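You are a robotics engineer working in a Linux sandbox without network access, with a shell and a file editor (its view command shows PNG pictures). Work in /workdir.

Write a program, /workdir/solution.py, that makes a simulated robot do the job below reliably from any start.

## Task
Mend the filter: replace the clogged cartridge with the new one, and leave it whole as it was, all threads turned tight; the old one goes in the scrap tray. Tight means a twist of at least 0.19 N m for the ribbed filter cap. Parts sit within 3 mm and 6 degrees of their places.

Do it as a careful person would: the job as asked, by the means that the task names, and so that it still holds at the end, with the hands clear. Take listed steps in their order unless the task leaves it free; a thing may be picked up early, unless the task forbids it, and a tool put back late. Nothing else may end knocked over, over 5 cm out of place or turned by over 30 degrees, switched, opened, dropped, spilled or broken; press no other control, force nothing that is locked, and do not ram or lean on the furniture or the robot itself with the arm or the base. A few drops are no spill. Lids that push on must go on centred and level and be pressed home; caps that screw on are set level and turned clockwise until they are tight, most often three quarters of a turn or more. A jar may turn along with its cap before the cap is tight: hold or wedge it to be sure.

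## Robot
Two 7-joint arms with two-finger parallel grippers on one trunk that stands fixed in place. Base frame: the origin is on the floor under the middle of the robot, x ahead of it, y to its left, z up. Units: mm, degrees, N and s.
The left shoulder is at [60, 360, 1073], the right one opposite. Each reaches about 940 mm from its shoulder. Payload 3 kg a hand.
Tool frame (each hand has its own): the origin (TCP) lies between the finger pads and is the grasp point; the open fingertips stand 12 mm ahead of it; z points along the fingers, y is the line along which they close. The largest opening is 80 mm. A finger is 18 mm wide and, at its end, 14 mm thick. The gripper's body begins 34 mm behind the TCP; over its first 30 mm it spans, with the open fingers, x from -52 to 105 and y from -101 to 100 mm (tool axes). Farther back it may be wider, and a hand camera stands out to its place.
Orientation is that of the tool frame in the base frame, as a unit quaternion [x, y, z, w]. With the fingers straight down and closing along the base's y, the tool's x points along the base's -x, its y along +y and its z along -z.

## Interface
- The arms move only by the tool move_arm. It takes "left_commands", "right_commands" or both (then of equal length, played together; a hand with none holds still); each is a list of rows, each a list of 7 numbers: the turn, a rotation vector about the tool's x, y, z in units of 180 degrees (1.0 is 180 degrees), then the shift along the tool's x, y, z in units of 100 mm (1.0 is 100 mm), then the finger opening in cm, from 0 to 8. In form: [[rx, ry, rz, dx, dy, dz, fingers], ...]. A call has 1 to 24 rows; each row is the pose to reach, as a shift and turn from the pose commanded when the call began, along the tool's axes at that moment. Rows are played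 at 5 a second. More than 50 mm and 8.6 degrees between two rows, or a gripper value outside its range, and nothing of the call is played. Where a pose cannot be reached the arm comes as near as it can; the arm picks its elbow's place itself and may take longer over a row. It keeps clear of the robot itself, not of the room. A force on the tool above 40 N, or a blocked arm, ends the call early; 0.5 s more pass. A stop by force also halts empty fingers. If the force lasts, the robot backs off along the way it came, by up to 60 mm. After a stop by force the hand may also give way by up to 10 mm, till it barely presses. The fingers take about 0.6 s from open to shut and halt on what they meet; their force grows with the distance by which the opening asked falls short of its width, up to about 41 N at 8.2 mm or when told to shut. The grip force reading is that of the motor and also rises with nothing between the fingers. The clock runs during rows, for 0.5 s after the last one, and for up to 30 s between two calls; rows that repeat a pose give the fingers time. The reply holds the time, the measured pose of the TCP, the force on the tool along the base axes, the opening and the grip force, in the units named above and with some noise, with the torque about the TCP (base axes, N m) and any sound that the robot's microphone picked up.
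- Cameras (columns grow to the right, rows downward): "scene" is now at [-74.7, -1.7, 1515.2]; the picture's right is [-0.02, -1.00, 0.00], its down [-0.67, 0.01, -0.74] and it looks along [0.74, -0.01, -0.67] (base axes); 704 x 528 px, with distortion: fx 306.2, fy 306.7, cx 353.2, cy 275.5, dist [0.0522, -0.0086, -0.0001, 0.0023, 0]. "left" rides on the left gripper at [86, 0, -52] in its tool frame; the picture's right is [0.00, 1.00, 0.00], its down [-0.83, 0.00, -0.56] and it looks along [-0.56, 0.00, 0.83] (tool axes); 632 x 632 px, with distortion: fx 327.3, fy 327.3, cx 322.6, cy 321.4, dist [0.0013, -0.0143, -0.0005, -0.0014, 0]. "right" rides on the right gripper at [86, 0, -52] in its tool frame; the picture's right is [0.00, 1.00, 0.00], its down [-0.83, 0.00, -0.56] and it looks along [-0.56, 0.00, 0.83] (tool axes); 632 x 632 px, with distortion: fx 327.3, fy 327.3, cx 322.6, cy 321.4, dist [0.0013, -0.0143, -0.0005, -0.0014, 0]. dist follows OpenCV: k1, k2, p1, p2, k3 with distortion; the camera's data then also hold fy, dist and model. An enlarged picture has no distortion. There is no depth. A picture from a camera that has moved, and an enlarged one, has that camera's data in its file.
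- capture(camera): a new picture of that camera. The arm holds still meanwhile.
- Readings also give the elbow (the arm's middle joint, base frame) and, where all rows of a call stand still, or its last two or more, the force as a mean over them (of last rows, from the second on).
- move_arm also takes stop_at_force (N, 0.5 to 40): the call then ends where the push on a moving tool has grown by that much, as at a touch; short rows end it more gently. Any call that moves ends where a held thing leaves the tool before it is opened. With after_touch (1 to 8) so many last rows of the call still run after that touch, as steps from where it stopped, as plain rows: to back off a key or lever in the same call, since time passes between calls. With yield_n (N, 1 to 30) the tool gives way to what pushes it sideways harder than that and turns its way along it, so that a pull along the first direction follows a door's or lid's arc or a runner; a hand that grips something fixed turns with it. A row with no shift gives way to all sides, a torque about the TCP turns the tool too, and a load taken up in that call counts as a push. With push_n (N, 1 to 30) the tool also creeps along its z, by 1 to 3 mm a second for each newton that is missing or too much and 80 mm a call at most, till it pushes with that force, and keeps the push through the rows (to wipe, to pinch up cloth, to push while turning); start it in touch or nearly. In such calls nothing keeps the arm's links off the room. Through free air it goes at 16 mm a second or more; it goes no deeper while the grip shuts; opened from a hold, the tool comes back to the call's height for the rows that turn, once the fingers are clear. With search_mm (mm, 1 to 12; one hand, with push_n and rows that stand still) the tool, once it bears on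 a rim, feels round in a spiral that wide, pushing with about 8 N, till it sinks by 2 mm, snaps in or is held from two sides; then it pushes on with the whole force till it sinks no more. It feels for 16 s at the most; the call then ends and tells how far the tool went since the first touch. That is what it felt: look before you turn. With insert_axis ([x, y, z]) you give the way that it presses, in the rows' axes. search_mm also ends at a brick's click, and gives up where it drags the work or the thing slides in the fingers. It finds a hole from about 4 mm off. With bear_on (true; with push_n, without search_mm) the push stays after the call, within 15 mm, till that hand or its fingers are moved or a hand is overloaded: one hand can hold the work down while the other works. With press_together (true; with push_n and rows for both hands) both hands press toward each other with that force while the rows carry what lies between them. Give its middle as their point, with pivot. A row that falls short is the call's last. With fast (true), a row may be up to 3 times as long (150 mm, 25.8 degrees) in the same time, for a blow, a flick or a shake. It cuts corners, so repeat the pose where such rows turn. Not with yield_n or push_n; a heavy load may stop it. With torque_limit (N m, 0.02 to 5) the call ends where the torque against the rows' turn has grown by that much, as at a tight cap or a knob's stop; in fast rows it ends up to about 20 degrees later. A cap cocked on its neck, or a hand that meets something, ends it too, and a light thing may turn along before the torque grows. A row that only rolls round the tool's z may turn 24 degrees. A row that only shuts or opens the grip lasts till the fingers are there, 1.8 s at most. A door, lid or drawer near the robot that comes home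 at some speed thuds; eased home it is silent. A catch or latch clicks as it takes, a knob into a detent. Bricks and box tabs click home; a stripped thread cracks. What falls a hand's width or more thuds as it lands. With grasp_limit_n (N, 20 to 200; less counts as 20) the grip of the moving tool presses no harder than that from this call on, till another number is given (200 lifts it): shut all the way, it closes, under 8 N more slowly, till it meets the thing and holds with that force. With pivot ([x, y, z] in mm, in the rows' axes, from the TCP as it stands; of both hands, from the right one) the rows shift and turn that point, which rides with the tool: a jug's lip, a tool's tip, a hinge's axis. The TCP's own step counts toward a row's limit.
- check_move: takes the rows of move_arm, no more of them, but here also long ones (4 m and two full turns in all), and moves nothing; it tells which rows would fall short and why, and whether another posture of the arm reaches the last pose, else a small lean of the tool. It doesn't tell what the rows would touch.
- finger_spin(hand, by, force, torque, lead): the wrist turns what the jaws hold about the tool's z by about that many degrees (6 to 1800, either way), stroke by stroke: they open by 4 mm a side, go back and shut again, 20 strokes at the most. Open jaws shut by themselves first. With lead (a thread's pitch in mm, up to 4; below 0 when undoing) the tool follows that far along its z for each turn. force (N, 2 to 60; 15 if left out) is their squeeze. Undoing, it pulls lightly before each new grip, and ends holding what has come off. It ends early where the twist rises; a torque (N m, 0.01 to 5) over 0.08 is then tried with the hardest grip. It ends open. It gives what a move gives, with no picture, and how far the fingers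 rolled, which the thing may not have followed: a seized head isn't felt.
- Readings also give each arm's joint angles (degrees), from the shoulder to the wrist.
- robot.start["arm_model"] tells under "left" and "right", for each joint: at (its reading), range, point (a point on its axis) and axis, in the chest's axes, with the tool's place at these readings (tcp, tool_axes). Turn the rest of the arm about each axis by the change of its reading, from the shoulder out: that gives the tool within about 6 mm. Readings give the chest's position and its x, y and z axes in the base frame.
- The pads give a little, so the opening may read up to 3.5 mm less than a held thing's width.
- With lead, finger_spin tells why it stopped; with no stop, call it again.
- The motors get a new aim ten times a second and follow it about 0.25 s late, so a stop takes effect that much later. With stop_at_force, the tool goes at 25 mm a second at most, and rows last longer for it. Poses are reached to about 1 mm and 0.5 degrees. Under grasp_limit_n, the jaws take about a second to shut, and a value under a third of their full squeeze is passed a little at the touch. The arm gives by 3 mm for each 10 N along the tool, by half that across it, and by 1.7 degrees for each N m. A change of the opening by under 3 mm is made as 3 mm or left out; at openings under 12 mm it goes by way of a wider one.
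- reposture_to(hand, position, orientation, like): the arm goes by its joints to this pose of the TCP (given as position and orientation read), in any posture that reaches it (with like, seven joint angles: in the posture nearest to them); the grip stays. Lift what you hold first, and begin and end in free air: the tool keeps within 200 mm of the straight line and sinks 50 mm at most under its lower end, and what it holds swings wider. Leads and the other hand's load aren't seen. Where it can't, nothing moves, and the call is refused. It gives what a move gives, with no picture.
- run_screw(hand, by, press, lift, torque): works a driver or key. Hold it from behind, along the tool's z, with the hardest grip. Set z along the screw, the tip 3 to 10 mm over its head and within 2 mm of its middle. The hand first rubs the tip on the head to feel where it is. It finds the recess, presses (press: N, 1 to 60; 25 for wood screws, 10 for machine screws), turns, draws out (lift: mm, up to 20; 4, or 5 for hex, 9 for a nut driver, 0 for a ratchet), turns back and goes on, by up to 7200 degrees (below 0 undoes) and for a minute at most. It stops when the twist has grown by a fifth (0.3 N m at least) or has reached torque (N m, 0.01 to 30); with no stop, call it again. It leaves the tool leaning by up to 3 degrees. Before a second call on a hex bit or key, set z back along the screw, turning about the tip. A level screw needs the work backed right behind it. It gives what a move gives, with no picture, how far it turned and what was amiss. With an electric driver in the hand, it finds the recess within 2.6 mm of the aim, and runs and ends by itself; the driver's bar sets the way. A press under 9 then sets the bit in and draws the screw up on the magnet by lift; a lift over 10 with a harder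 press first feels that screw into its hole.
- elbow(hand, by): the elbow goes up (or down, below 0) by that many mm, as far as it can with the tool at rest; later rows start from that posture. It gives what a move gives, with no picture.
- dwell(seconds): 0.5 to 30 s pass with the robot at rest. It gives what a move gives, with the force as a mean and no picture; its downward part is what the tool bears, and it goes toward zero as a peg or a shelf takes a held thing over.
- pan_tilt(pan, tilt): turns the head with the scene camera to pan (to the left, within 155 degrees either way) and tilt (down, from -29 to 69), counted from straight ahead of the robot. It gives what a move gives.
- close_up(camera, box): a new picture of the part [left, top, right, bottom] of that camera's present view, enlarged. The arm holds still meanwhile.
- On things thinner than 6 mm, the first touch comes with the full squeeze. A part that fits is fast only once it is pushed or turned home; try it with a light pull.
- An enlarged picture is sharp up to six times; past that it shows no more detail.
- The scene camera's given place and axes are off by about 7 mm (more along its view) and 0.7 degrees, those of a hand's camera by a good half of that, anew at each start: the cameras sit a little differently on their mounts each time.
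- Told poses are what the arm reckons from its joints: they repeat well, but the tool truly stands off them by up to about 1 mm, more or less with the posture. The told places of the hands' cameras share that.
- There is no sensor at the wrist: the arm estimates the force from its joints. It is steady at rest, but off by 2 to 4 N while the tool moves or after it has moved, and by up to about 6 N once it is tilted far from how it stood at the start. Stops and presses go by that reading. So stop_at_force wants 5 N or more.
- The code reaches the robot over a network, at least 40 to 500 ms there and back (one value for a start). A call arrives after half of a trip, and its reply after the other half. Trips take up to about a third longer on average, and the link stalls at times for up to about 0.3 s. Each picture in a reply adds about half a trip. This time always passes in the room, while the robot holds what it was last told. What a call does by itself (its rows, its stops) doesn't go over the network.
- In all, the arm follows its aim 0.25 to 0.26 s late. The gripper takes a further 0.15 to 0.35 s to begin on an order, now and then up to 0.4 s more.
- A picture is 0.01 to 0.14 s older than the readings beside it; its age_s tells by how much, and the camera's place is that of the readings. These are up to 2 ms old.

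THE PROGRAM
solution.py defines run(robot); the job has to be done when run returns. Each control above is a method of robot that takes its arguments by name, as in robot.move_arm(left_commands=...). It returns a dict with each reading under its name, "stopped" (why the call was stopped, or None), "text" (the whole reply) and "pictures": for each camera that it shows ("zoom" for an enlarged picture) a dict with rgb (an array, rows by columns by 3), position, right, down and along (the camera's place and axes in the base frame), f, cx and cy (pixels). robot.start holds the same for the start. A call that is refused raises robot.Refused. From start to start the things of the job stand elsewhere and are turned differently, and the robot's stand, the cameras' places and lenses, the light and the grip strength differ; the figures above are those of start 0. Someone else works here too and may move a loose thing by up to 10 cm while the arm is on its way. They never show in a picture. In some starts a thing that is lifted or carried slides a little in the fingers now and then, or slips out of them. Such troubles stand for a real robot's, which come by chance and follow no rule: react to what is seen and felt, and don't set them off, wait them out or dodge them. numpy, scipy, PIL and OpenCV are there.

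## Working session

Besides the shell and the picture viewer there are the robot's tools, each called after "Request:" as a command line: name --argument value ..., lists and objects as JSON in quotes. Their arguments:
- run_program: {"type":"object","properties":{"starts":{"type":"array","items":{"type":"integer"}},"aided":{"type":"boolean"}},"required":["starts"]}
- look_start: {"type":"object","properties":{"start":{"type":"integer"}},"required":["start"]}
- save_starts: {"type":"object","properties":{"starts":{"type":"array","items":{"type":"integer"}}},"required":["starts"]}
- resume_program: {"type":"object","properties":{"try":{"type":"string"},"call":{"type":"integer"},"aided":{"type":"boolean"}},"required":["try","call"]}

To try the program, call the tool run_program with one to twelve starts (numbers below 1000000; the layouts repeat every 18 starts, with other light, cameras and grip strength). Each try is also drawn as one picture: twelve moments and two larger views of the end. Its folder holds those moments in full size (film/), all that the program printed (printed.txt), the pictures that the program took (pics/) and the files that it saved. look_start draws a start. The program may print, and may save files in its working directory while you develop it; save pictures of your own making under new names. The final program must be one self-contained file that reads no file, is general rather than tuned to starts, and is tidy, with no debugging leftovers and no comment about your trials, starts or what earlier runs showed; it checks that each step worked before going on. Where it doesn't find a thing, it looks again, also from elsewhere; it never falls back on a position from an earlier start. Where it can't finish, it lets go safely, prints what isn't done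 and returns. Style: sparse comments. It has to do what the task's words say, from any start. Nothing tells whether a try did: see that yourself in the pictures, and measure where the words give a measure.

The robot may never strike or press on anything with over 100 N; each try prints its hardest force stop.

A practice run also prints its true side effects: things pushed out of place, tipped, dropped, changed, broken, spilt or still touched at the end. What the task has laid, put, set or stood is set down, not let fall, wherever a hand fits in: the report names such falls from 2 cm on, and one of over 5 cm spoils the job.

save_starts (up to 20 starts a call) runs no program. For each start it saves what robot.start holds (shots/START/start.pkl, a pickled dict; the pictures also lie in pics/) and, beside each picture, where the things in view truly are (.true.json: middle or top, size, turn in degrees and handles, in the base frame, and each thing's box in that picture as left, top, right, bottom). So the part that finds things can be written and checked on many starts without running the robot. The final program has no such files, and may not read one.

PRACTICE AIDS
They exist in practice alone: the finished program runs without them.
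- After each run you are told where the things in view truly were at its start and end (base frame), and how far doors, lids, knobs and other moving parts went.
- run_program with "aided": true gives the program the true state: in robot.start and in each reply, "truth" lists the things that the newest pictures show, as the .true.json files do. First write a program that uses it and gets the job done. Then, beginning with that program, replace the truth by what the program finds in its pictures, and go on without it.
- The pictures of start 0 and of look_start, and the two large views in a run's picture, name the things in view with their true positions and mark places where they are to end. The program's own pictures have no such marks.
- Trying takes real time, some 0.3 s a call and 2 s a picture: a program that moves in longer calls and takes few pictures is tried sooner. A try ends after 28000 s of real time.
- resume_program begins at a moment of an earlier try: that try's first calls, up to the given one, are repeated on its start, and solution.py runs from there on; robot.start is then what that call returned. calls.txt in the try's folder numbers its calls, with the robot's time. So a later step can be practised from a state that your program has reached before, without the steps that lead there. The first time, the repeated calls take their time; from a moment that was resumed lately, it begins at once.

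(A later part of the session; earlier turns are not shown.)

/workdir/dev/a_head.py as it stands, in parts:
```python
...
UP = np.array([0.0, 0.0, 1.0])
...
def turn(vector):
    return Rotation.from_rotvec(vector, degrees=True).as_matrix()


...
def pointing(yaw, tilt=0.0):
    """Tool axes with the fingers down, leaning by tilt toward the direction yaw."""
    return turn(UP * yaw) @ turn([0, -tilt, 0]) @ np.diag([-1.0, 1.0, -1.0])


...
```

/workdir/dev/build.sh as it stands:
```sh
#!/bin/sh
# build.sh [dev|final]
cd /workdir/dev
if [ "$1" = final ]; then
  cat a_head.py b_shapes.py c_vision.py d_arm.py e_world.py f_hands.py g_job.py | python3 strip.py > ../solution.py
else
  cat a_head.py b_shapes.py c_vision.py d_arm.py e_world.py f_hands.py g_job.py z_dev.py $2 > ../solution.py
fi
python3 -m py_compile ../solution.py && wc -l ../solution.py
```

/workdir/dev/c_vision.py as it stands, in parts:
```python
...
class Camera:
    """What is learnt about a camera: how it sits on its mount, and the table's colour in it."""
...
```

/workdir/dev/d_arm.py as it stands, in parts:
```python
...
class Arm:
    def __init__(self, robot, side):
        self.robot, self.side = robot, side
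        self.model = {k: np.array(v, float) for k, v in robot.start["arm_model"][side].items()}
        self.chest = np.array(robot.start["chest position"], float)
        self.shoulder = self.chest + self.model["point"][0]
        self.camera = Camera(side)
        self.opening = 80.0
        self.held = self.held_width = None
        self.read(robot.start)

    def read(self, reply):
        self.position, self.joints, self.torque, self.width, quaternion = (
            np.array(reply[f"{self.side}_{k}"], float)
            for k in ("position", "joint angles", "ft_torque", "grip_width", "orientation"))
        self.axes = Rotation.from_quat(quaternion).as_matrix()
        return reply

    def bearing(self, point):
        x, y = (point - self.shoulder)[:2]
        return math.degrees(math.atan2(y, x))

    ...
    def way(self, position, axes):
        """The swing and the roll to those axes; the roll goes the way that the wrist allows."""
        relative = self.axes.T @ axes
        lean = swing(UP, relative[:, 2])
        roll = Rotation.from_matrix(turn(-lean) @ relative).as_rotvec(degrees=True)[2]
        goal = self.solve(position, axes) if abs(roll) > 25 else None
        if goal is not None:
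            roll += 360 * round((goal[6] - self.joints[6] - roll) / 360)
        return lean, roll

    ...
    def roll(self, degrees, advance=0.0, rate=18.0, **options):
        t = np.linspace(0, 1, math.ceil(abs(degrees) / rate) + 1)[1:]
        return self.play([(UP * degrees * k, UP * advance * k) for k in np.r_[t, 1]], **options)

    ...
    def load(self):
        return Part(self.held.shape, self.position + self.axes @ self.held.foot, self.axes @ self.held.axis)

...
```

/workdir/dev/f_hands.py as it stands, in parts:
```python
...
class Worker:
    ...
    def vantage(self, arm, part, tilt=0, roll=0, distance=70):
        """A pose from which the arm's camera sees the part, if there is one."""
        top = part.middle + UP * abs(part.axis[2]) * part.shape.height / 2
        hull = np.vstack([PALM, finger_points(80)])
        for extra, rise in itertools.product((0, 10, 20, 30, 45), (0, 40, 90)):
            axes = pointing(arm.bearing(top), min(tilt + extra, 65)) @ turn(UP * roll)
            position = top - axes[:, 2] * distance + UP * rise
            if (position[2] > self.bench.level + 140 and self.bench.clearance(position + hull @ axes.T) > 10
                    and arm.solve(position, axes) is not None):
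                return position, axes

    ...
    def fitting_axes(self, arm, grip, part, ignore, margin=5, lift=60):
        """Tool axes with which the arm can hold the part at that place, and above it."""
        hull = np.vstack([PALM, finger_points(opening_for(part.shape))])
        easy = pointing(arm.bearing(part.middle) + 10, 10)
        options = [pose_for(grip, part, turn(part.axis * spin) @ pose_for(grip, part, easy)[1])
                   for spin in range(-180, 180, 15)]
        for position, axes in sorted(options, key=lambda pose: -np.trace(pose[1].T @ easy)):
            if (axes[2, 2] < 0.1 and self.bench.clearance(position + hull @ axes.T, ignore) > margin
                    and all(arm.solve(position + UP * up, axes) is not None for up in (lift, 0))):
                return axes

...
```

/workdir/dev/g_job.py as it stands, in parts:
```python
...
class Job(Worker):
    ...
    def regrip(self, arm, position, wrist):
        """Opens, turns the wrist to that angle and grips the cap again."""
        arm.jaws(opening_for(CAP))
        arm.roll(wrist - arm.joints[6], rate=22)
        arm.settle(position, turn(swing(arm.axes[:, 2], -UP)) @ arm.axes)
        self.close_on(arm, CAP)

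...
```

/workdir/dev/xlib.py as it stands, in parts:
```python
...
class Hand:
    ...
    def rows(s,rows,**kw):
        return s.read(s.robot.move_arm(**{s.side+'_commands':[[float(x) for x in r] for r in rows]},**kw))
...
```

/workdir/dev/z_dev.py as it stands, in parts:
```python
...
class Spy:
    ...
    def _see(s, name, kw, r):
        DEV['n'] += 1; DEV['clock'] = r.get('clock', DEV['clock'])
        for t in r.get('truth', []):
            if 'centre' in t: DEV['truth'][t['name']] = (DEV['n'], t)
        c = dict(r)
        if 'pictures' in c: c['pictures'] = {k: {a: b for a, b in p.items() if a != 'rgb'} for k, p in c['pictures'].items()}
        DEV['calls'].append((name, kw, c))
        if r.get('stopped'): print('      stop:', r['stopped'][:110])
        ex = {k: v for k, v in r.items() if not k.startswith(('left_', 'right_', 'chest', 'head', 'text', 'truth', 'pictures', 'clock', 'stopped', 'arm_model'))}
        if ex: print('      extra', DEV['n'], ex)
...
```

Request:
run_program --starts '[13]' --aided true

```text
start 13: the program ran to its end; ended at 27 s after 11 calls; force stops 0; side effects: none; picture: runs/011_start13/film.png
truly, at the start (base frame, mm): washer filter body middle [686.0, 8.0, 802.0], turned -77.0 degrees; cartridge middle [647.0, -194.0, 794.0], turned -155.0 degrees; ribbed filter cap middle [686.0, 8.0, 882.0], turned -77.0 degrees; clogged cartridge middle [686.0, 8.0, 837.0], turned -77.0 degrees; scrap tray top [620.0, 310.0, 744.0], turned -90.0 degrees; scrap tray middle [620.0, 310.0, 757.0], turned -90.0 degrees
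truly, at the end (base frame, mm): washer filter body middle [686.0, 8.0, 802.0], turned -77.0 degrees; cartridge middle [647.0, -194.0, 794.0], turned -155.0 degrees; ribbed filter cap middle [686.0, 8.0, 882.0], turned -77.0 degrees; clogged cartridge middle [686.0, 8.0, 837.0], turned -77.0 degrees; scrap tray top [620.0, 310.0, 744.0], turned -90.0 degrees; filter leaflet middle [942.0, -24.0, 873.0], turned -77.0 degrees; scrap tray middle [620.0, 310.0, 757.0], turned -90.0 degrees
== survey
      extra 1 {"right joints allow a turn about the tool's z of": [180.0, -270.0]}
      extra 2 {"left joints allow a turn about the tool's z of": [270.0, -180.0]}
      extra 3 {'taken': ''}
      extra 4 {"left joints allow a turn about the tool's z of": [230.0, -120.0]}
      extra 5 {'taken': ''}
  5    11s first    closed [684.6   6.3 828.4] lean 0.0 err [-1.4 -1.7  1.4] tilt 0 0.6775956171728699
      extra 6 {"left joints allow a turn about the tool's z of": [180.0, -180.0]}
      extra 7 {'taken': ''}
      extra 8 {"left joints allow a turn about the tool's z of": [80.0, -310.0]}
      extra 9 {"left joints allow a turn about the tool's z of": [20.0, -360.0]}
      extra 10 {'taken': ''}
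      extra 11 {'left hand out of reach, approached as far as the arm can': 'row 6 (row 6: joint 7 at its end (1 is at the shoulder); short by 2.0 mm and 5.0 degrees)', "left joints allow a turn about the tool's z of": [0.0, -360.0]}
Traceback (most recent call last):
  File "solution.py", line 1168, in run
    _run(Spy(robot))
    ~~~~^^^^^^^^^^^^
  File "solution.py", line 1123, in run
    step()
    ~~~~^^
  File "solution.py", line 950, in survey
    found = self.study(self.left, guess, stances=ALL_ROUND)
  File "solution.py", line 764, in study
    views = [first] + [self.view_of(arm, part, *stance) for stance in stances[1:]]
                       ~~~~~~~~~~~~^^^^^^^^^^^^^^^^^^^^
  File "solution.py", line 741, in view_of
    self.travel(arm, *pose)
    ~~~~~~~~~~~^^^^^^^^^^^^
  File "solution.py", line 709, in travel
    arm.move(end, axes)
    ~~~~~~~~^^^^^^^^^^^
  File "solution.py", line 447, in move
    stopped = self.play(steps + steps[-1:] * 2, **options)
  File "solution.py", line 414, in play
    raise Trouble(f"the {self.side} arm fell short")
<run_path>.Trouble: the left arm fell short

cpu 1.3523663540000002 clock 27.4
```

```bash
cd /workdir && cat > dev/calls.py <<'E'
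import pickle,sys,numpy as np
from scipy.spatial.transform import Rotation as R
np.set_printoptions(precision=1,suppress=True,linewidth=220)
C=pickle.load(open(sys.argv[1]+'/rec.pkl','rb'))['calls']
a,b=(int(sys.argv[2]),int(sys.argv[3])) if len(sys.argv)>3 else (0,9999)
for i,(n,kw,r) in enumerate(C):
    if not a<=i<=b: continue
    side='left' if 'left_commands' in kw or kw.get('hand')=='left' else 'right'
    if n in('capture','close_up','start'): print(i,n,kw); continue
    M=R.from_quat(r[side+'_orientation']).as_matrix(); rows=kw.get(side+'_commands',[[0]*7])
    print(i,n[:5],side[0],len(rows),(np.array(rows[-1])*[180,180,180,100,100,100,10]),{k[:6]:v for k,v in kw.items() if 'comm' not in k} or '','->',np.array(r[side+'_position']),'yaw %.0f tilt %.0f'%(np.degrees(np.arctan2(-M[0,1],M[1,1])),np.degrees(np.arccos(-M[2,2]))),'w',r[side+'_grip_width'],'F',r[side+'_wrist_force'],'Tz',r[side+'_ft_torque'][2],np.int32(r[side+'_joint angles']) if len(sys.argv)!=5 else '',(r['stopped'] or '')[:30])
E
python3 dev/calls.py runs/011_start13; python3 - <<'E'
import pickle
d=pickle.load(open('/workdir/shots/13/start.pkl','rb'))
for s in ('left','right'): print(s,d['arm_model'][s])
E
```

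```text
0 start {}
1 move_ r 13 [   0.     0.     0.1  201.  -153.7   16.    80. ]  -> [ 399.4 -349.7 1119.9] yaw -0 tilt 0 w 80.0 F [0.9, 0.1, 0.3] Tz -0.1 [  6 -39  -3 148  -2  71   4] 
2 move_ l 9 [  0.    0.    0.  133.  100.  -34.9  80. ]  -> [ 399.7  349.3 1119.2] yaw -0 tilt 0 w 80.0 F [0.5, 0.9, -0.8] Tz 0.06 [  3 -39  -1 148   0  71   2] 
3 capture {'camera': 'scene'}
4 move_ l 20 [   0.     0.    30.  -256.3 -333.4  135.6   80. ]  -> [656.8  16.8 984.4] yaw -30 tilt 0 w 80.0 F [1.7, 1.0, -1.9] Tz 0.02 [19 29 12 90 -7 61  4] 
5 capture {'camera': 'left'}
6 move_ l 13 [ -0.2  -0.2  54.5 -29.4   4.8  23.4  80. ]  -> [684.2   6.2 961. ] yaw -84 tilt 0 w 80.0 F [0.5, 1.0, -0.2] Tz 0.02 [ 13  37  20  82 -14  62 -47] 
7 capture {'camera': 'left'}
8 move_ l 24 [-26.    8.1 103.7   9.7 -13.4 -14.1  80. ]  -> [670.2  13.9 975.2] yaw 169 tilt 24 w 80.0 F [-2.1, 1.5, 0.0] Tz 0.06 [  -6   29   38  107  -34   27 -137] 
9 move_ l 22 [ 11.1  21.1  93.6  -8.5  -3.6 -17.7  80. ]  -> [656.8  22.5 987.9] yaw 81 tilt 45 w 80.0 F [0.3, 2.8, -1.2] Tz -0.07 [  -6   26   30  112  -87    3 -182] 
10 capture {'camera': 'left'}
11 move_ l 24 [-15.7  11.6 104.   -4.   16.   35.5  80. ]  -> [658.5  21.1 979.6] yaw 54 tilt 42 w 80.0 F [0.2, 0.9, -2.0] Tz -0.01 [ -24   35   53  112  -89   16 -209] 
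left {'at': [6.81, -11.24, 5.99, 129.12, 1.34, 62.03, 12.09], 'range': [[-164.0, 164.0], [-99.0, 99.0], [-164.0, 164.0], [6.0, 174.0], [-164.0, 164.0], [-33.0, 179.0], [-209.0, 119.0]], 'point': [[60.0, 360.0, 0.0], [60.0, 360.0, 0.0], [-1.2, 367.3, 309.9], [77.7, 349.2, 325.9], [446.9, 268.4, 218.9], [446.9, 268.4, 218.9], [533.0, 249.9, 112.0]], 'axis': [[0.0, 0.0, -1.0], [0.1186, 0.9929, 0.0], [0.1936, -0.0231, -0.9808], [0.2195, 0.9754, 0.0203], [-0.864, 0.1847, 0.4684], [0.2089, 0.9779, -0.0003], [-0.0006, 0.0004, 1.0]], 'slides': [False, False, False, False, False, False, False], 'tcp': [533.1, 249.9, 12.0], 'tool_axes': [[-1.0, -0.0006, -0.0006], [-0.0006, 1.0, -0.0004], [0.0006, -0.0004, -1.0]]}
right {'at': [12.2, 0.82, 4.74, 107.88, -0.1, 71.32, 16.89], 'range': [[-164.0, 164.0], [-99.0, 99.0], [-164.0, 164.0], [6.0, 174.0], [-164.0, 164.0], [-33.0, 179.0], [-209.0, 119.0]], 'point': [[60.0, -360.0, 0.0], [60.0, -360.0, 0.0], [64.4, -359.0, 316.0], [143.3, -335.0, 314.8], [516.6, -221.3, 269.8], [516.6, -221.3, 269.8], [600.7, -195.6, 162.8]], 'axis': [[0.0, 0.0, 1.0], [-0.2114, 0.9774, 0.0], [0.014, 0.003, 0.9999], [-0.2914, 0.9566, 0.0012], [0.906, 0.2763, -0.3207], [-0.2919, 0.9564, -0.0005], [-0.0002, -0.0006, -1.0]], 'slides': [False, False, False, False, False, False, False], 'tcp': [600.7, -195.7, 62.8], 'tool_axes': [[-1.0, -0.0014, 0.0002], [-0.0014, 1.0, -0.0006], [-0.0002, -0.0006, -1.0]]}
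```

```bash
cd /workdir && python3 - <<'E'
p='dev/d_arm.py'; s=open(p).read()
s=s.replace('''        self.camera = Camera(side)
''','''        self.wrist_sense = np.sign(self.model["axis"][6] @ self.model["tool_axes"][2])
        self.camera = Camera(side)
''')
s=s.replace("roll += 360 * round((goal[6] - self.joints[6] - roll) / 360)","roll += 360 * round(((goal[6] - self.joints[6]) * self.wrist_sense - roll) / 360)")
open(p,'w').write(s)
p='dev/f_hands.py'; s=open(p).read()
s=s.replace("@ turn(UP * roll)\n            position = top","@ turn(UP * roll * arm.wrist_sense)\n            position = top")
s=s.replace("easy = pointing(arm.bearing(part.middle) + 10, 10)","easy = pointing(arm.bearing(part.middle), 10)")
open(p,'w').write(s)
p='dev/g_job.py'; s=open(p).read()
s=s.replace("arm.roll(wrist - arm.joints[6], rate=22)","arm.roll((wrist - arm.joints[6]) * arm.wrist_sense, rate=22)")
open(p,'w').write(s)
p='dev/z_dev.py'; s=open(p).read()
s=s.replace("'stopped', 'arm_model'))}","'stopped', 'arm_model', 'taken', 'left joints', 'right joints'))}")
open(p,'w').write(s)
E
dev/build.sh dev
```

```text
1173 ../solution.py
```

Request:
run_program --starts '[13]' --aided true

```text
start 13: the program ran to its end; ended at 252 s after 130 calls; force stops 0; side effects: filter body is still touched; picture: runs/012_start13/film.png
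truly, at the start (base frame, mm): washer filter body middle [686.0, 8.0, 802.0], turned -77.0 degrees; cartridge middle [647.0, -194.0, 794.0], turned -155.0 degrees; ribbed filter cap middle [686.0, 8.0, 882.0], turned -77.0 degrees; clogged cartridge middle [686.0, 8.0, 837.0], turned -77.0 degrees; scrap tray top [620.0, 310.0, 744.0], turned -90.0 degrees; scrap tray middle [620.0, 310.0, 757.0], turned -90.0 degrees
truly, at the end (base frame, mm): washer filter body middle [686.0, 8.0, 802.0], turned -77.0 degrees; cartridge middle [647.0, -194.0, 794.0], turned -155.0 degrees; cartridge stopper middle [686.0, 8.0, 896.0], turned -77.0 degrees; ribbed filter cap middle [761.0, -119.0, 773.0], turned -112.0 degrees; clogged cartridge middle [686.0, 8.0, 837.0], turned -77.0 degrees; scrap tray top [620.0, 310.0, 744.0], turned -90.0 degrees; filter leaflet middle [942.0, -24.0, 873.0], turned -77.0 degrees; scrap tray middle [620.0, 310.0, 757.0], turned -90.0 degrees
 0.17 -0.25]
== take_cap_off
 30    68s first    closed [685.    7.9 829.4] lean 0.0 err [-1.  -0.1  2.4] tilt 0 0.7384493912509049
 32    73s study    closed [684.8   7.8 829.5] lean 0.0 err [-1.2 -0.2  2.5] tilt 0 [0.7  0.66]
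 32    73s seated   cap [684.8   7.8 884. ] lean 0.1 err [-1.2 -0.2  2. ] tilt 0 [ 0.76  0.73 -0.06 -0.05 -0.03  0.15]
 34    78s there    cap [684.4   7.8 883.6] lean 0.3 err [-1.6 -0.2  1.6] tilt 0 [ 0.78 -0.48 -0.06 -0.41]
 40    88s closed   53.6
 42    91s bias     -0.06063698984519095
 45    95s breakaway -0.36605279547417524
 48    98s breakaway -0.33989172760945974
 51   102s breakaway -0.4411711160437539
 54   106s breakaway -0.30031093027024114
 57   109s breakaway -0.31059128126929825
 60   113s breakaway -0.1952389679945001
 67   125s closed   52.9
 74   138s closed   53.4
 81   150s closed   53.4
 88   163s closed   53.4
 93   173s closed   53.4
 99   184s closed   53.6
104   194s closed   53.6
106   198s pull     [-0.1 -0.4  2.9]
112   213s held     cap [ 759.8 -120.4  798.1] lean 0.2 err [-0.2  0.6  0.1] tilt 0 [ 0.63 -0.09 -0.27 -0.8 ]
112   213s loose    cap [ 759.9 -120.5  798. ] lean 0.3 err [-0.1  0.5  0. ] tilt 0 [ 0.64 -0.06 -0.28 -0.87]
      stop: stopped in row 9 (right hand): the force on the tool changed by as much as was asked; the commanded pose now l
117   222s lowered  cap [ 760.4 -119.5  774.1] lean 0.2 err [-0.6 -0.5  1.1] tilt 0 [ 0.48  0.49 -0.41]
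== scrap_old
124   237s first    filter [685.9   6.7 803.4] lean 0.0 err [ 0.9 -1.3  1.4] tilt 0 0.6164898900928611
126   242s study    filter [685.6   6.8 803.9] lean 0.0 err [ 0.6 -1.2  1.9] tilt 0 [0.61 0.56]
126   242s seated   old cartridge [685.8   6.5 830.8] lean 0.3 err [ 0.8 -0.5 -6.2] tilt 0 [ 0.64  0.64  0.38 -0.46 -7.66  0.27]
126   242s seated   stopper [685.7   6.5 897.3] lean 1.0 err [-0.3 -0.5  1.3] tilt 0 [0.75 0.73 0.02 0.16 7.11 1.04]
128   247s there    old cartridge [686.3   6.2 830.8] lean 0.3 err [ 1.3 -0.8 -6.2] tilt 0 [ 0.65  0.44 -0.25 -0.  ]
130   252s closed   43.0
Traceback (most recent call last):
  File "solution.py", line 1169, in run
    _run(Spy(robot))
    ~~~~^^^^^^^^^^^^
  File "solution.py", line 1124, in run
    step()
    ~~~~^^
  File "solution.py", line 1041, in scrap_old
    self.close_on(arm, OLD)
    ~~~~~~~~~~~~~^^^^^^^^^^
  File "solution.py", line 841, in close_on
    raise Trouble(f"the fingers missed the {NAMES[shape]}")
<run_path>.Trouble: the fingers missed the old cartridge

cpu 5.523451444 clock 252.1
```

```bash
cd /workdir && head -12 runs/012_start13/printed.txt; python3 dev/calls.py runs/012_start13 | cut -c1-200 | sed -n '1,45p;60,76p;100,131p'
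```

```text
== survey
  5    11s first    closed [685.    6.2 827.2] lean 0.0 err [-1.  -1.9  0.2] tilt 0 0.628450513325934
 15    32s study    closed [685.6   6.8 829.3] lean 0.0 err [-0.4 -1.2  2.3] tilt 0 [0.65 0.72 0.47 0.61 0.66]
 18    43s first    closed [686.4   8.1 830.1] lean 0.0 err [0.4 0.1 3.1] tilt 0 0.743314824049077
 28    64s study    closed [685.    7.9 829. ] lean 0.0 err [-1.  -0.1  2. ] tilt 0 [0.71 0.65 0.68 0.65 0.65]
 28    64s cameras  [ 0.92  0.52  1.97  0.19 -0.04  0.08  0.02 -2.74 -0.3  -0.33  0.17 -0.25]
== take_cap_off
 30    68s first    closed [685.    7.9 829.4] lean 0.0 err [-1.  -0.1  2.4] tilt 0 0.7384493912509049
 32    73s study    closed [684.8   7.8 829.5] lean 0.0 err [-1.2 -0.2  2.5] tilt 0 [0.7  0.66]
 32    73s seated   cap [684.8   7.8 884. ] lean 0.1 err [-1.2 -0.2  2. ] tilt 0 [ 0.76  0.73 -0.06 -0.05 -0.03  0.15]
 34    78s there    cap [684.4   7.8 883.6] lean 0.3 err [-1.6 -0.2  1.6] tilt 0 [ 0.78 -0.48 -0.06 -0.41]
 40    88s closed   53.6
0 start {}
1 move_ r 13 [   0.     0.     0.1  201.  -153.7   16.    80. ]  -> [ 399.4 -349.7 1119.9] yaw -0 tilt 0 w 80.0 F [0.9, 0.1, 0.3] Tz -0.1 [  6 -39  -3 148  -2  71   4] 
2 move_ l 9 [  0.    0.    0.  133.  100.  -34.9  80. ]  -> [ 399.7  349.3 1119.2] yaw -0 tilt 0 w 80.0 F [0.5, 0.9, -0.8] Tz 0.06 [  3 -39  -1 148   0  71   2] 
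3 capture {'camera': 'scene'}
4 move_ l 20 [   0.     0.    30.  -256.3 -333.4  135.7   80. ]  -> [656.   16.7 984. ] yaw -30 tilt 0 w 80.0 F [2.1, 1.2, -1.4] Tz 0.02 [19 29 12 90 -7 60  4] 
5 capture {'camera': 'left'}
6 move_ l 14 [  0.1   0.1 -55.5 -30.3   5.3  24.3  80. ]  -> [685.6   5.8 960. ] yaw 26 tilt 0 w 80.0 F [0.9, -0.1, 1.2] Tz 0.08 [27 36  3 82 -2 61 56] 
7 capture {'camera': 'left'}
8 move_ l 24 [  0.1  -0.1 108.    0.3   0.4   0.2  80. ]  -> [684.9   6.4 959.8] yaw -82 tilt 0 w 80.0 F [0.4, 0.7, 1.0] Tz 0.06 [ 13  38  21  82 -14  62 -45] 
9 move_ l 13 [ 0.1  0.4 52.1 -0.3  0.   0.1 80. ]  -> [684.7   6.1 959.5] yaw -135 tilt 0 w 80.0 F [0.8, 2.1, 1.2] Tz 0.05 [  7  40  29  81 -20  63 -94] 
10 capture {'camera': 'left'}
11 move_ l 24 [ -25.4  -19.3 -102.1   -4.7  -17.8    9.4   80. ]  -> [668.9  15.3 950.3] yaw -30 tilt 28 w 80.0 F [-0.6, 1.5, 0.0] Tz 0.09 [ 20  25   8 113 -10  14   6] 
12 move_ l 4 [ 0.1 -0.2 -0.8  0.4 -0.   0.1 80. ]  -> [668.8  15.1 950. ] yaw -29 tilt 28 w 80.0 F [1.6, 0.6, -1.2] Tz 0.09 [ 21  25   7 113 -10  13   8] 
13 capture {'camera': 'left'}
14 move_ l 7 [  0.1 -23.9   0.2  -4.4   0.2 -27.5  80. ]  -> [661.   19.8 976.3] yaw -30 tilt 52 w 80.0 F [-1.2, 3.8, -2.0] Tz -0.12 [ 36  25  -9 124 -11 -21  12] 
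15 capture {'camera': 'left'}
16 move_ l 20 [ -13.3   50.7  -27.7  128.3  157.8 -395.5   80. ]  -> [ 399.8  349.9 1121.4] yaw -0 tilt 0 w 80.0 F [0.2, -2.0, 0.3] Tz 0.08 [-40 -48  33 146  24  78 -22] 
17 move_ r 22 [  -0.1   -0.   -30.4 -286.2  356.7  132.4   80. ]  -> [685.8   6.5 986.8] yaw 30 tilt 0 w 80.0 F [1.1, -1.5, 0.4] Tz -0.09 [22 36 10 78 -6 65  3] 
18 capture {'camera': 'right'}
19 move_ r 13 [ 0.   0.1 54.9 -1.3  1.1 24.2 80. ]  -> [686.8   8.2 963.3] yaw -24 tilt 0 w 80.0 F [-0.1, -0.4, 1.4] Tz -0.04 [29 38  1 79  0 63 55] 
20 capture {'camera': 'right'}
21 move_ r 24 [   0.1   -0.1 -108.     0.2   -0.1    0.5   80. ]  -> [686.2   8.4 962.3] yaw 83 tilt 0 w 80.0 F [1.4, -0.5, 0.0] Tz 0.02 [ 16  39  18  79 -13  63 -46] 
22 move_ r 13 [ -0.   -0.1 -52.1   0.2  -0.3  -0.3  80. ]  -> [687.    8.3 962.5] yaw 135 tilt 0 w 80.0 F [0.0, 0.5, 1.1] Tz -0.01 [ 10  41  27  78 -19  65 -95] 
23 capture {'camera': 'right'}
24 move_ r 24 [ 25.7 -19.2 102.   -5.   18.6   9.6  80. ]  -> [670.3  -1.3 953.7] yaw 31 tilt 28 w 80.0 F [1.4, -0.1, 1.0] Tz 0.07 [ 23  26   6 111  -8  15   5] 
25 move_ r 4 [-0.  -0.2  0.9  0.4 -0.   0.7 80. ]  -> [670.3  -1.4 952.4] yaw 30 tilt 28 w 80.0 F [1.7, 0.5, 0.0] Tz 0.12 [ 24  26   6 111  -8  14   6] 
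26 capture {'camera': 'right'}
27 move_ r 7 [ -0.3 -24.   -0.1  -4.8  -0.  -27.7  80. ]  -> [662.7  -5.8 979.3] yaw 31 tilt 52 w 80.0 F [1.8, 0.1, 0.9] Tz 0.28 [ 34  25  -6 122  -9 -20   9] 
28 capture {'camera': 'right'}
29 move_ r 13 [  0.2  52.1   0.1 -21.8   0.5  16.2  80. ]  -> [685.2   7.5 986. ] yaw 30 tilt 0 w 80.0 F [-0.9, -0.3, 1.2] Tz -0.21 [22 36 10 78 -6 65  3] 
30 capture {'camera': 'right'}
31 move_ r 18 [ -0.1   0.3 -80.    0.    0.4  14.1  80. ]  -> [684.8   7.7 972.1] yaw 111 tilt nan w 80.0 F [0.7, 0.8, 0.0] Tz -0.01 [ 13  39  23  78 -16  65 -71] 
32 capture {'camera': 'right'}
33 move_ r 19 [ 0.   0.  80.  -0.1  0.1 28.1 77.5]  -> [684.6   7.8 943.7] yaw 30 tilt 0 w 80.0 F [-0.2, 0.3, 0.2] Tz -0.21 [23 39  9 80 -6 61  3] 
34 capture {'camera': 'right'}
35 move_ r 13 [ 0.1 -0.2  0.  -0.2 -0.1 44.7 77.5] {'stop_a': 9} -> [684.7   8.1 899.6] yaw 30 tilt 0 w 80.0 F [0.3, -0.3, 1.6] Tz -0.07 [23 42  9 81 -7 56  3] 
36 move_ r 2 [ 0.   0.   0.   0.   0.   0.  77.5]  -> [684.7   8.1 899.7] yaw 30 tilt 0 w 80.0 F [0.3, -0.4, 1.6] Tz -0.06 [23 42  9 81 -7 56  3] 
37 move_ r 3 [ 0.   0.  26.1  0.   0.   0.  77.5]  -> [684.6   8.  899.4] yaw 4 tilt 0 w 80.0 F [0.3, 0.2, 1.4] Tz -0.01 [27 41  4 82 -3 55 28] 
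38 move_ r 4 [-0.   0.2  0.  -0.1 -0.2  0.4 77.5]  -> [684.7   7.9 899.4] yaw 4 tilt 0 w 80.0 F [-0.8, -0.4, 0.7] Tz -0.07 [26 42  4 81 -3 56 28] 
39 move_ r 4 [ 0.  -0.3  0.1  0.  -0.1  0.4 77.5]  -> [684.7   7.7 898.7] yaw 4 tilt 0 w 80.0 F [-1.2, -1.2, 0.3] Tz -0.05 [27 42  4 82 -3 55 28] 
40 move_ r 2 [0. 0. 0. 0. 0. 0. 0.]  -> [684.7   7.9 898.7] yaw 4 tilt 0 w 53.6 F [-0.8, 1.3, 0.1] Tz -0.05 [27 41  4 82 -3 55 28] 
41 dwell r 1 [0 0 0 0 0 0 0] {'second': 0.8} -> [684.7   7.9 898.7] yaw 4 tilt 0 w 53.6 F [-0.7, 1.3, 0.1] Tz -0.06 [27 41  4 82 -3 55 28] 
42 dwell r 1 [0 0 0 0 0 0 0] {'second': 0.8} -> [684.7   7.9 898.7] yaw 4 tilt 0 w 53.6 F [-0.8, 1.3, 0.1] Tz -0.06 [27 42  4 82 -3 55 28] 
43 move_ r 2 [-0. -0. -3.  0.  0.  0.  0.]  -> [684.7   7.9 898.7] yaw 6 tilt 0 w 53.6 F [0.7, 1.0, 2.7] Tz -0.37 [26 42  5 82 -4 55 26] 
44 dwell r 1 [0 0 0 0 0 0 0] {'second': 0.8} -> [684.7   7.9 898.7] yaw 6 tilt 0 w 53.6 F [0.8, 1.0, 2.7] Tz -0.36 [26 42  5 82 -4 55 26] 
59 dwell r 1 [0 0 0 0 0 0 0] {'second': 0.8} -> [684.7   7.8 898.9] yaw 22 tilt 0 w 53.6 F [-0.3, -0.2, -0.1] Tz -0.18 [24 42  7 82 -6 55 12] 
60 dwell r 1 [0 0 0 0 0 0 0] {'second': 0.8} -> [684.7   7.8 898.9] yaw 22 tilt 0 w 53.6 F [-0.1, -0.2, -0.1] Tz -0.21 [24 42  7 82 -6 55 12] 
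61 move_ r 10 [  -0.    -0.  -150.    -0.    -0.    -1.2    0. ]  -> [685.1   8.  900.3] yaw 172 tilt 0 w 53.6 F [3.9, 1.5, 1.4] Tz 0.02 [   5   47   33   81  -27   59 -127] 
62 move_ r 2 [ 0.   0.   0.   0.   0.   0.  77.5]  -> [684.3   7.8 900.3] yaw 172 tilt 0 w 77.5 F [0.9, 0.6, -0.1] Tz -0.02 [   6   47   33   81  -27   59 -127] 
63 move_ r 9 [  0.    0.  157.4   0.    0.    0.   77.5]  -> [685.    7.1 899.8] yaw 14 tilt 0 w 77.5 F [1.0, -0.6, -0.6] Tz -0.07 [25 41  6 82 -4 55 18] 
64 move_ r 4 [ 0.1  0.1  0.   0.1  0.7 -0.4 77.5]  -> [684.5   8.3 899.6] yaw 15 tilt 0 w 77.5 F [0.5, -0.7, 1.5] Tz -0.09 [26 42  5 81 -5 56 18] 
65 move_ r 4 [-0.3 -0.   0.2 -0.1 -0.6 -0.6 77.5]  -> [684.6   7.6 901. ] yaw 15 tilt 0 w 77.5 F [0.3, -1.0, -0.4] Tz 0.04 [25 41  6 82 -4 56 18] 
66 move_ r 4 [ 0.1  0.1  0.2 -0.1  0.1  0.8 77.5]  -> [684.8   7.5 899.9] yaw 14 tilt 0 w 77.5 F [0.2, 0.3, 0.8] Tz 0.07 [25 42  5 82 -4 56 18] 
67 move_ r 2 [0. 0. 0. 0. 0. 0. 0.]  -> [684.7   7.8 899.9] yaw 14 tilt 0 w 52.9 F [1.0, 0.2, 0.6] Tz 0.08 [25 42  5 82 -4 56 18] 
68 move_ r 10 [  -0.    -0.  -150.    -0.    -0.    -1.2    0. ]  -> [685.5   8.1 901.9] yaw 165 tilt 0 w 52.9 F [5.2, 1.0, 0.5] Tz -0.09 [   7   46   31   80  -26   59 -120] 
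69 move_ r 2 [ 0.   0.   0.   0.   0.   0.  77.5]  -> [685.5   8.1 901.9] yaw 165 tilt 0 w 78.0 F [1.3, -0.6, 0.2] Tz -0.14 [   7   46   31   80  -26   59 -121] 
70 move_ r 8 [  0.    0.  151.    0.    0.    0.   77.5]  -> [684.4   8.  901.1] yaw 13 tilt 0 w 78.0 F [-0.3, -0.1, 0.9] Tz -0.07 [26 41  5 82 -4 56 19] 
71 move_ r 4 [ 0.1 -0.1  0.  -0.2 -0.3 -0.4 77.5]  -> [684.5   7.8 901.1] yaw 13 tilt 0 w 78.0 F [-0.5, -0.2, 0.7] Tz -0.08 [26 42  5 82 -4 56 19] 
72 move_ r 4 [ 0.1 -0.1  0.1 -0.2 -0.1 -0.4 77.5]  -> [685.8   7.5 902.2] yaw 13 tilt 0 w 78.0 F [-0.2, -1.1, 0.2] Tz -0.11 [26 42  5 81 -4 56 19] 
73 move_ r 4 [-0.5 -0.1  0.1  1.   0.5  0.7 77.5]  -> [684.3   8.  901.1] yaw 13 tilt 0 w 78.0 F [0.7, -1.0, 0.5] Tz -0.2 [26 41  5 82 -4 55 19] 
74 move_ r 2 [0. 0. 0. 0. 0. 0. 0.]  -> [684.3   8.  901.1] yaw 13 tilt 0 w 53.4 F [0.9, -1.0, 0.5] Tz -0.2 [26 41  5 82 -4 55 19] 
75 move_ r 10 [  -0.    -0.  -150.    -0.    -0.    -1.2    0. ]  -> [685.5   7.9 903. ] yaw 164 tilt 0 w 53.4 F [5.2, 1.8, 1.2] Tz -0.25 [   7   46   31   80  -25   59 -120] 
99 move_ r 2 [0. 0. 0. 0. 0. 0. 0.]  -> [684.6   8.  906.3] yaw 13 tilt 0 w 53.6 F [1.1, 0.3, 1.4] Tz 0.07 [27 41  4 81 -3 56 19] 
100 move_ r 10 [  -0.    -0.  -150.    -0.    -0.    -1.2    0. ]  -> [685.4   8.2 908.1] yaw 163 tilt 0 w 53.6 F [4.0, 1.8, 0.6] Tz -0.17 [   7   45   30   81  -24   59 -119] 
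101 move_ r 2 [ 0.   0.   0.   0.   0.   0.  77.5]  -> [684.4   8.  908.2] yaw 163 tilt 0 w 77.5 F [0.1, 0.1, -0.4] Tz -0.1 [   7   45   30   81  -24   59 -119] 
102 move_ r 8 [  0.    0.  149.4   0.    0.    0.   77.5]  -> [684.7   8.1 908.1] yaw 13 tilt 0 w 77.5 F [1.7, -1.2, 0.0] Tz -0.01 [26 41  4 81 -3 56 19] 
103 move_ r 4 [ 0.2 -0.1 -0.   0.1 -0.3  0.4 77.5]  -> [684.8   7.6 907.7] yaw 14 tilt 1 w 77.5 F [-0.5, -1.1, 0.3] Tz -0.08 [27 41  4 82 -4 56 19] 
104 move_ r 2 [0. 0. 0. 0. 0. 0. 0.]  -> [684.6   8.  907.7] yaw 13 tilt 1 w 53.6 F [-0.5, -1.3, 0.4] Tz -0.11 [27 41  4 82 -4 56 19] 
105 move_ r 10 [  -0.    -0.  -150.    -0.    -0.    -1.2    0. ]  -> [684.9   8.3 908.6] yaw 164 tilt 0 w 53.6 F [0.0, 2.8, -1.2] Tz -0.02 [   8   45   30   81  -25   59 -120] 
106 move_ r 5 [ 0.   0.   0.   0.   0.  -3.5  0. ]  -> [684.8   7.9 911.5] yaw 164 tilt 0 w 53.6 F [0.3, 2.3, -1.1] Tz -0.05 [   7   45   30   81  -24   60 -120] 
107 move_ r 6 [  0.   0.   0.   0.  -0. -12.   0.] {'stop_a': 12} -> [684.1   7.3 924. ] yaw 164 tilt 0 w 53.6 F [-0.1, 0.3, -0.8] Tz -0.26 [   7   44   30   80  -24   61 -120] 
108 move_ r 7 [  0.    0.    0.    0.1   0.2 -58.    0. ]  -> [684.    7.6 982.4] yaw 164 tilt 0 w 53.6 F [0.1, 0.4, -0.8] Tz -0.12 [   7   40   32   78  -22   67 -121] 
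109 move_ r 24 [ -0.1  -0.2 108.   67.4  62.4   5.3   0. ]  -> [730.5 -71.3 978. ] yaw 56 tilt 0 w 53.4 F [-0.1, 0.6, 0.2] Tz 0.1 [ 13  38  13  76  -9  65 -27] 
110 move_ r 16 [ -0.1   0.1  66.8  23.6 -51.8   3.5   0. ]  -> [ 760.6 -119.8  974.1] yaw -11 tilt 0 w 53.4 F [-1.4, 0.4, 0.2] Tz -0.07 [18 40  1 73 -1 66 30] 
111 move_ r 9 [ -0.1   0.2  -0.1   0.6   0.  159.6   0. ]  -> [ 759.6 -120.   813.9] yaw -11 tilt 0 w 53.4 F [0.6, -0.1, 0.4] Tz -0.21 [18 52  1 76 -1 51 30] 
112 capture {'camera': 'right'}
113 move_ r 4 [ 0.1 -0.2 -0.1 -0.   0.5 -1.4  0. ]  -> [ 759.5 -119.2  816. ] yaw -11 tilt 0 w 53.4 F [0.3, 0.4, -0.1] Tz -0.1 [18 52  1 76 -1 51 30] 
114 move_ r 4 [ 0.1 -0.2 -0.1 -0.3 -0.3  0.7  0. ]  -> [ 759.6 -120.2  814.8] yaw -11 tilt 0 w 53.4 F [0.3, 0.5, -0.2] Tz -0.1 [18 52  1 76 -1 51 30] 
115 move_ r 4 [ 0.1 -0.2 -0.1  0.   0.7 -0.5  0. ]  -> [ 760.4 -118.9  815.3] yaw -11 tilt 0 w 53.4 F [0.0, 0.6, 1.2] Tz -0.14 [18 52  1 76 -1 50 30] 
116 move_ r 7 [ 0.  -0.   0.   0.2 -0.  19.   0. ] {'stop_a': 7} -> [ 760.  -118.9  796.8] yaw -11 tilt 0 w 53.4 F [0.1, 0.8, 0.7] Tz -0.04 [18 54  1 76 -1 49 30] 
117 move_ r 14 [ 0.  -0.   0.   0.1 -0.  14.5  0. ] {'stop_a': 6} -> [ 760.1 -119.1  789.9] yaw -11 tilt 0 w 53.4 F [1.9, 0.9, 1.7] Tz 0.05 [18 55  0 75 -1 48 31] stopped in row 9 (right hand):
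118 move_ r 2 [ 0.   0.   0.   0.   0.   0.  77.5]  -> [ 760.1 -119.1  789.9] yaw -11 tilt 0 w 77.5 F [1.7, 0.9, 1.4] Tz 0.04 [18 55  0 75 -1 48 30] 
119 move_ r 6 [ -0.    0.    0.   -0.3  -0.1 -50.   77.5]  -> [ 759.8 -119.   839.6] yaw -11 tilt 0 w 77.5 F [0.5, 0.1, -0.9] Tz -0.11 [18 50  1 77 -1 52 30] 
120 move_ r 4 [ -0.    0.    0.   -0.2  -0.1 -40.   77.5]  -> [ 759.8 -118.8  880. ] yaw -11 tilt 0 w 77.5 F [1.3, 0.0, 0.2] Tz -0.12 [18 46  1 77 -1 56 30] 
121 move_ r 22 [  -0.1    0.3  -11.1  306.9 -296.7 -241.5   77.5]  -> [ 400.3 -350.6 1119.6] yaw -0 tilt 0 w 77.5 F [-0.3, 0.0, -1.1] Tz 0.01 [  7 -39  -5 147  -3  71   4] 
122 capture {'camera': 'scene'}
123 move_ l 22 [   0.2   -0.2   29.4 -285.3 -342.8  182.3   80. ]  -> [684.5   7.5 937. ] yaw -29 tilt 0 w 80.0 F [0.2, -0.1, -0.4] Tz 0.03 [ -6  49  50  81 -39  66  19] 
124 capture {'camera': 'left'}
125 move_ l 19 [-0.1  0.2 80.  -1.6  0.  16.1 80. ]  -> [686.    6.3 921.1] yaw -109 tilt 0 w 80.0 F [1.6, 1.1, 0.7] Tz 0.07 [-10  57  59  80 -50  70 -55] 
126 capture {'camera': 'left'}
127 move_ l 18 [ -0.1  -0.4 -79.8   0.2  -0.4   2.4  57.3]  -> [686.    6.9 918.8] yaw -30 tilt 0 w 57.0 F [0.6, 0.6, -0.5] Tz 0.18 [ -5  51  49  82 -40  65  20] 
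128 capture {'camera': 'left'}
129 move_ l 13 [-0.1  0.  -0.1  0.3 -0.3 45.1 57.3] {'stop_a': 9} -> [685.8   6.1 876.1] yaw -30 tilt 0 w 57.0 F [1.9, 0.1, 4.8] Tz 0.06 [ -4  54  46  82 -42  61  21] 
130 move_ l 2 [0. 0. 0. 0. 0. 0. 0.]  -> [686.7   7.2 876.2] yaw -30 tilt 1 w 43.0 F [3.2, 1.2, 5.6] Tz -0.21 [ -4  54  46  82 -42  61  20] /workdir/dev/calls.py:11: RuntimeWarning: invalid value encountered in arccos
  print(i,n[:5],side[0],len(rows),(np.array(rows[-1])*[180,180,180,100,100,100,10]),{k[:6]:v for k,v in kw.items() if 'comm' not in k} or '','->',np.array(r[side+'_position']),'yaw %.0f tilt %.0f'%(np.degrees(np.arctan2(-M[0,1],M[1,1])),np.degrees(np.arccos(-M[2,2]))),'w',r[side+'_grip_width'],'F',r[side+'_wrist_force'],'Tz',r[side+'_ft_torque'][2],np.int32(r[side+'_joint angles']) if len(sys.argv)!=5 else '',(r['stopped'] or '')[:30])
```

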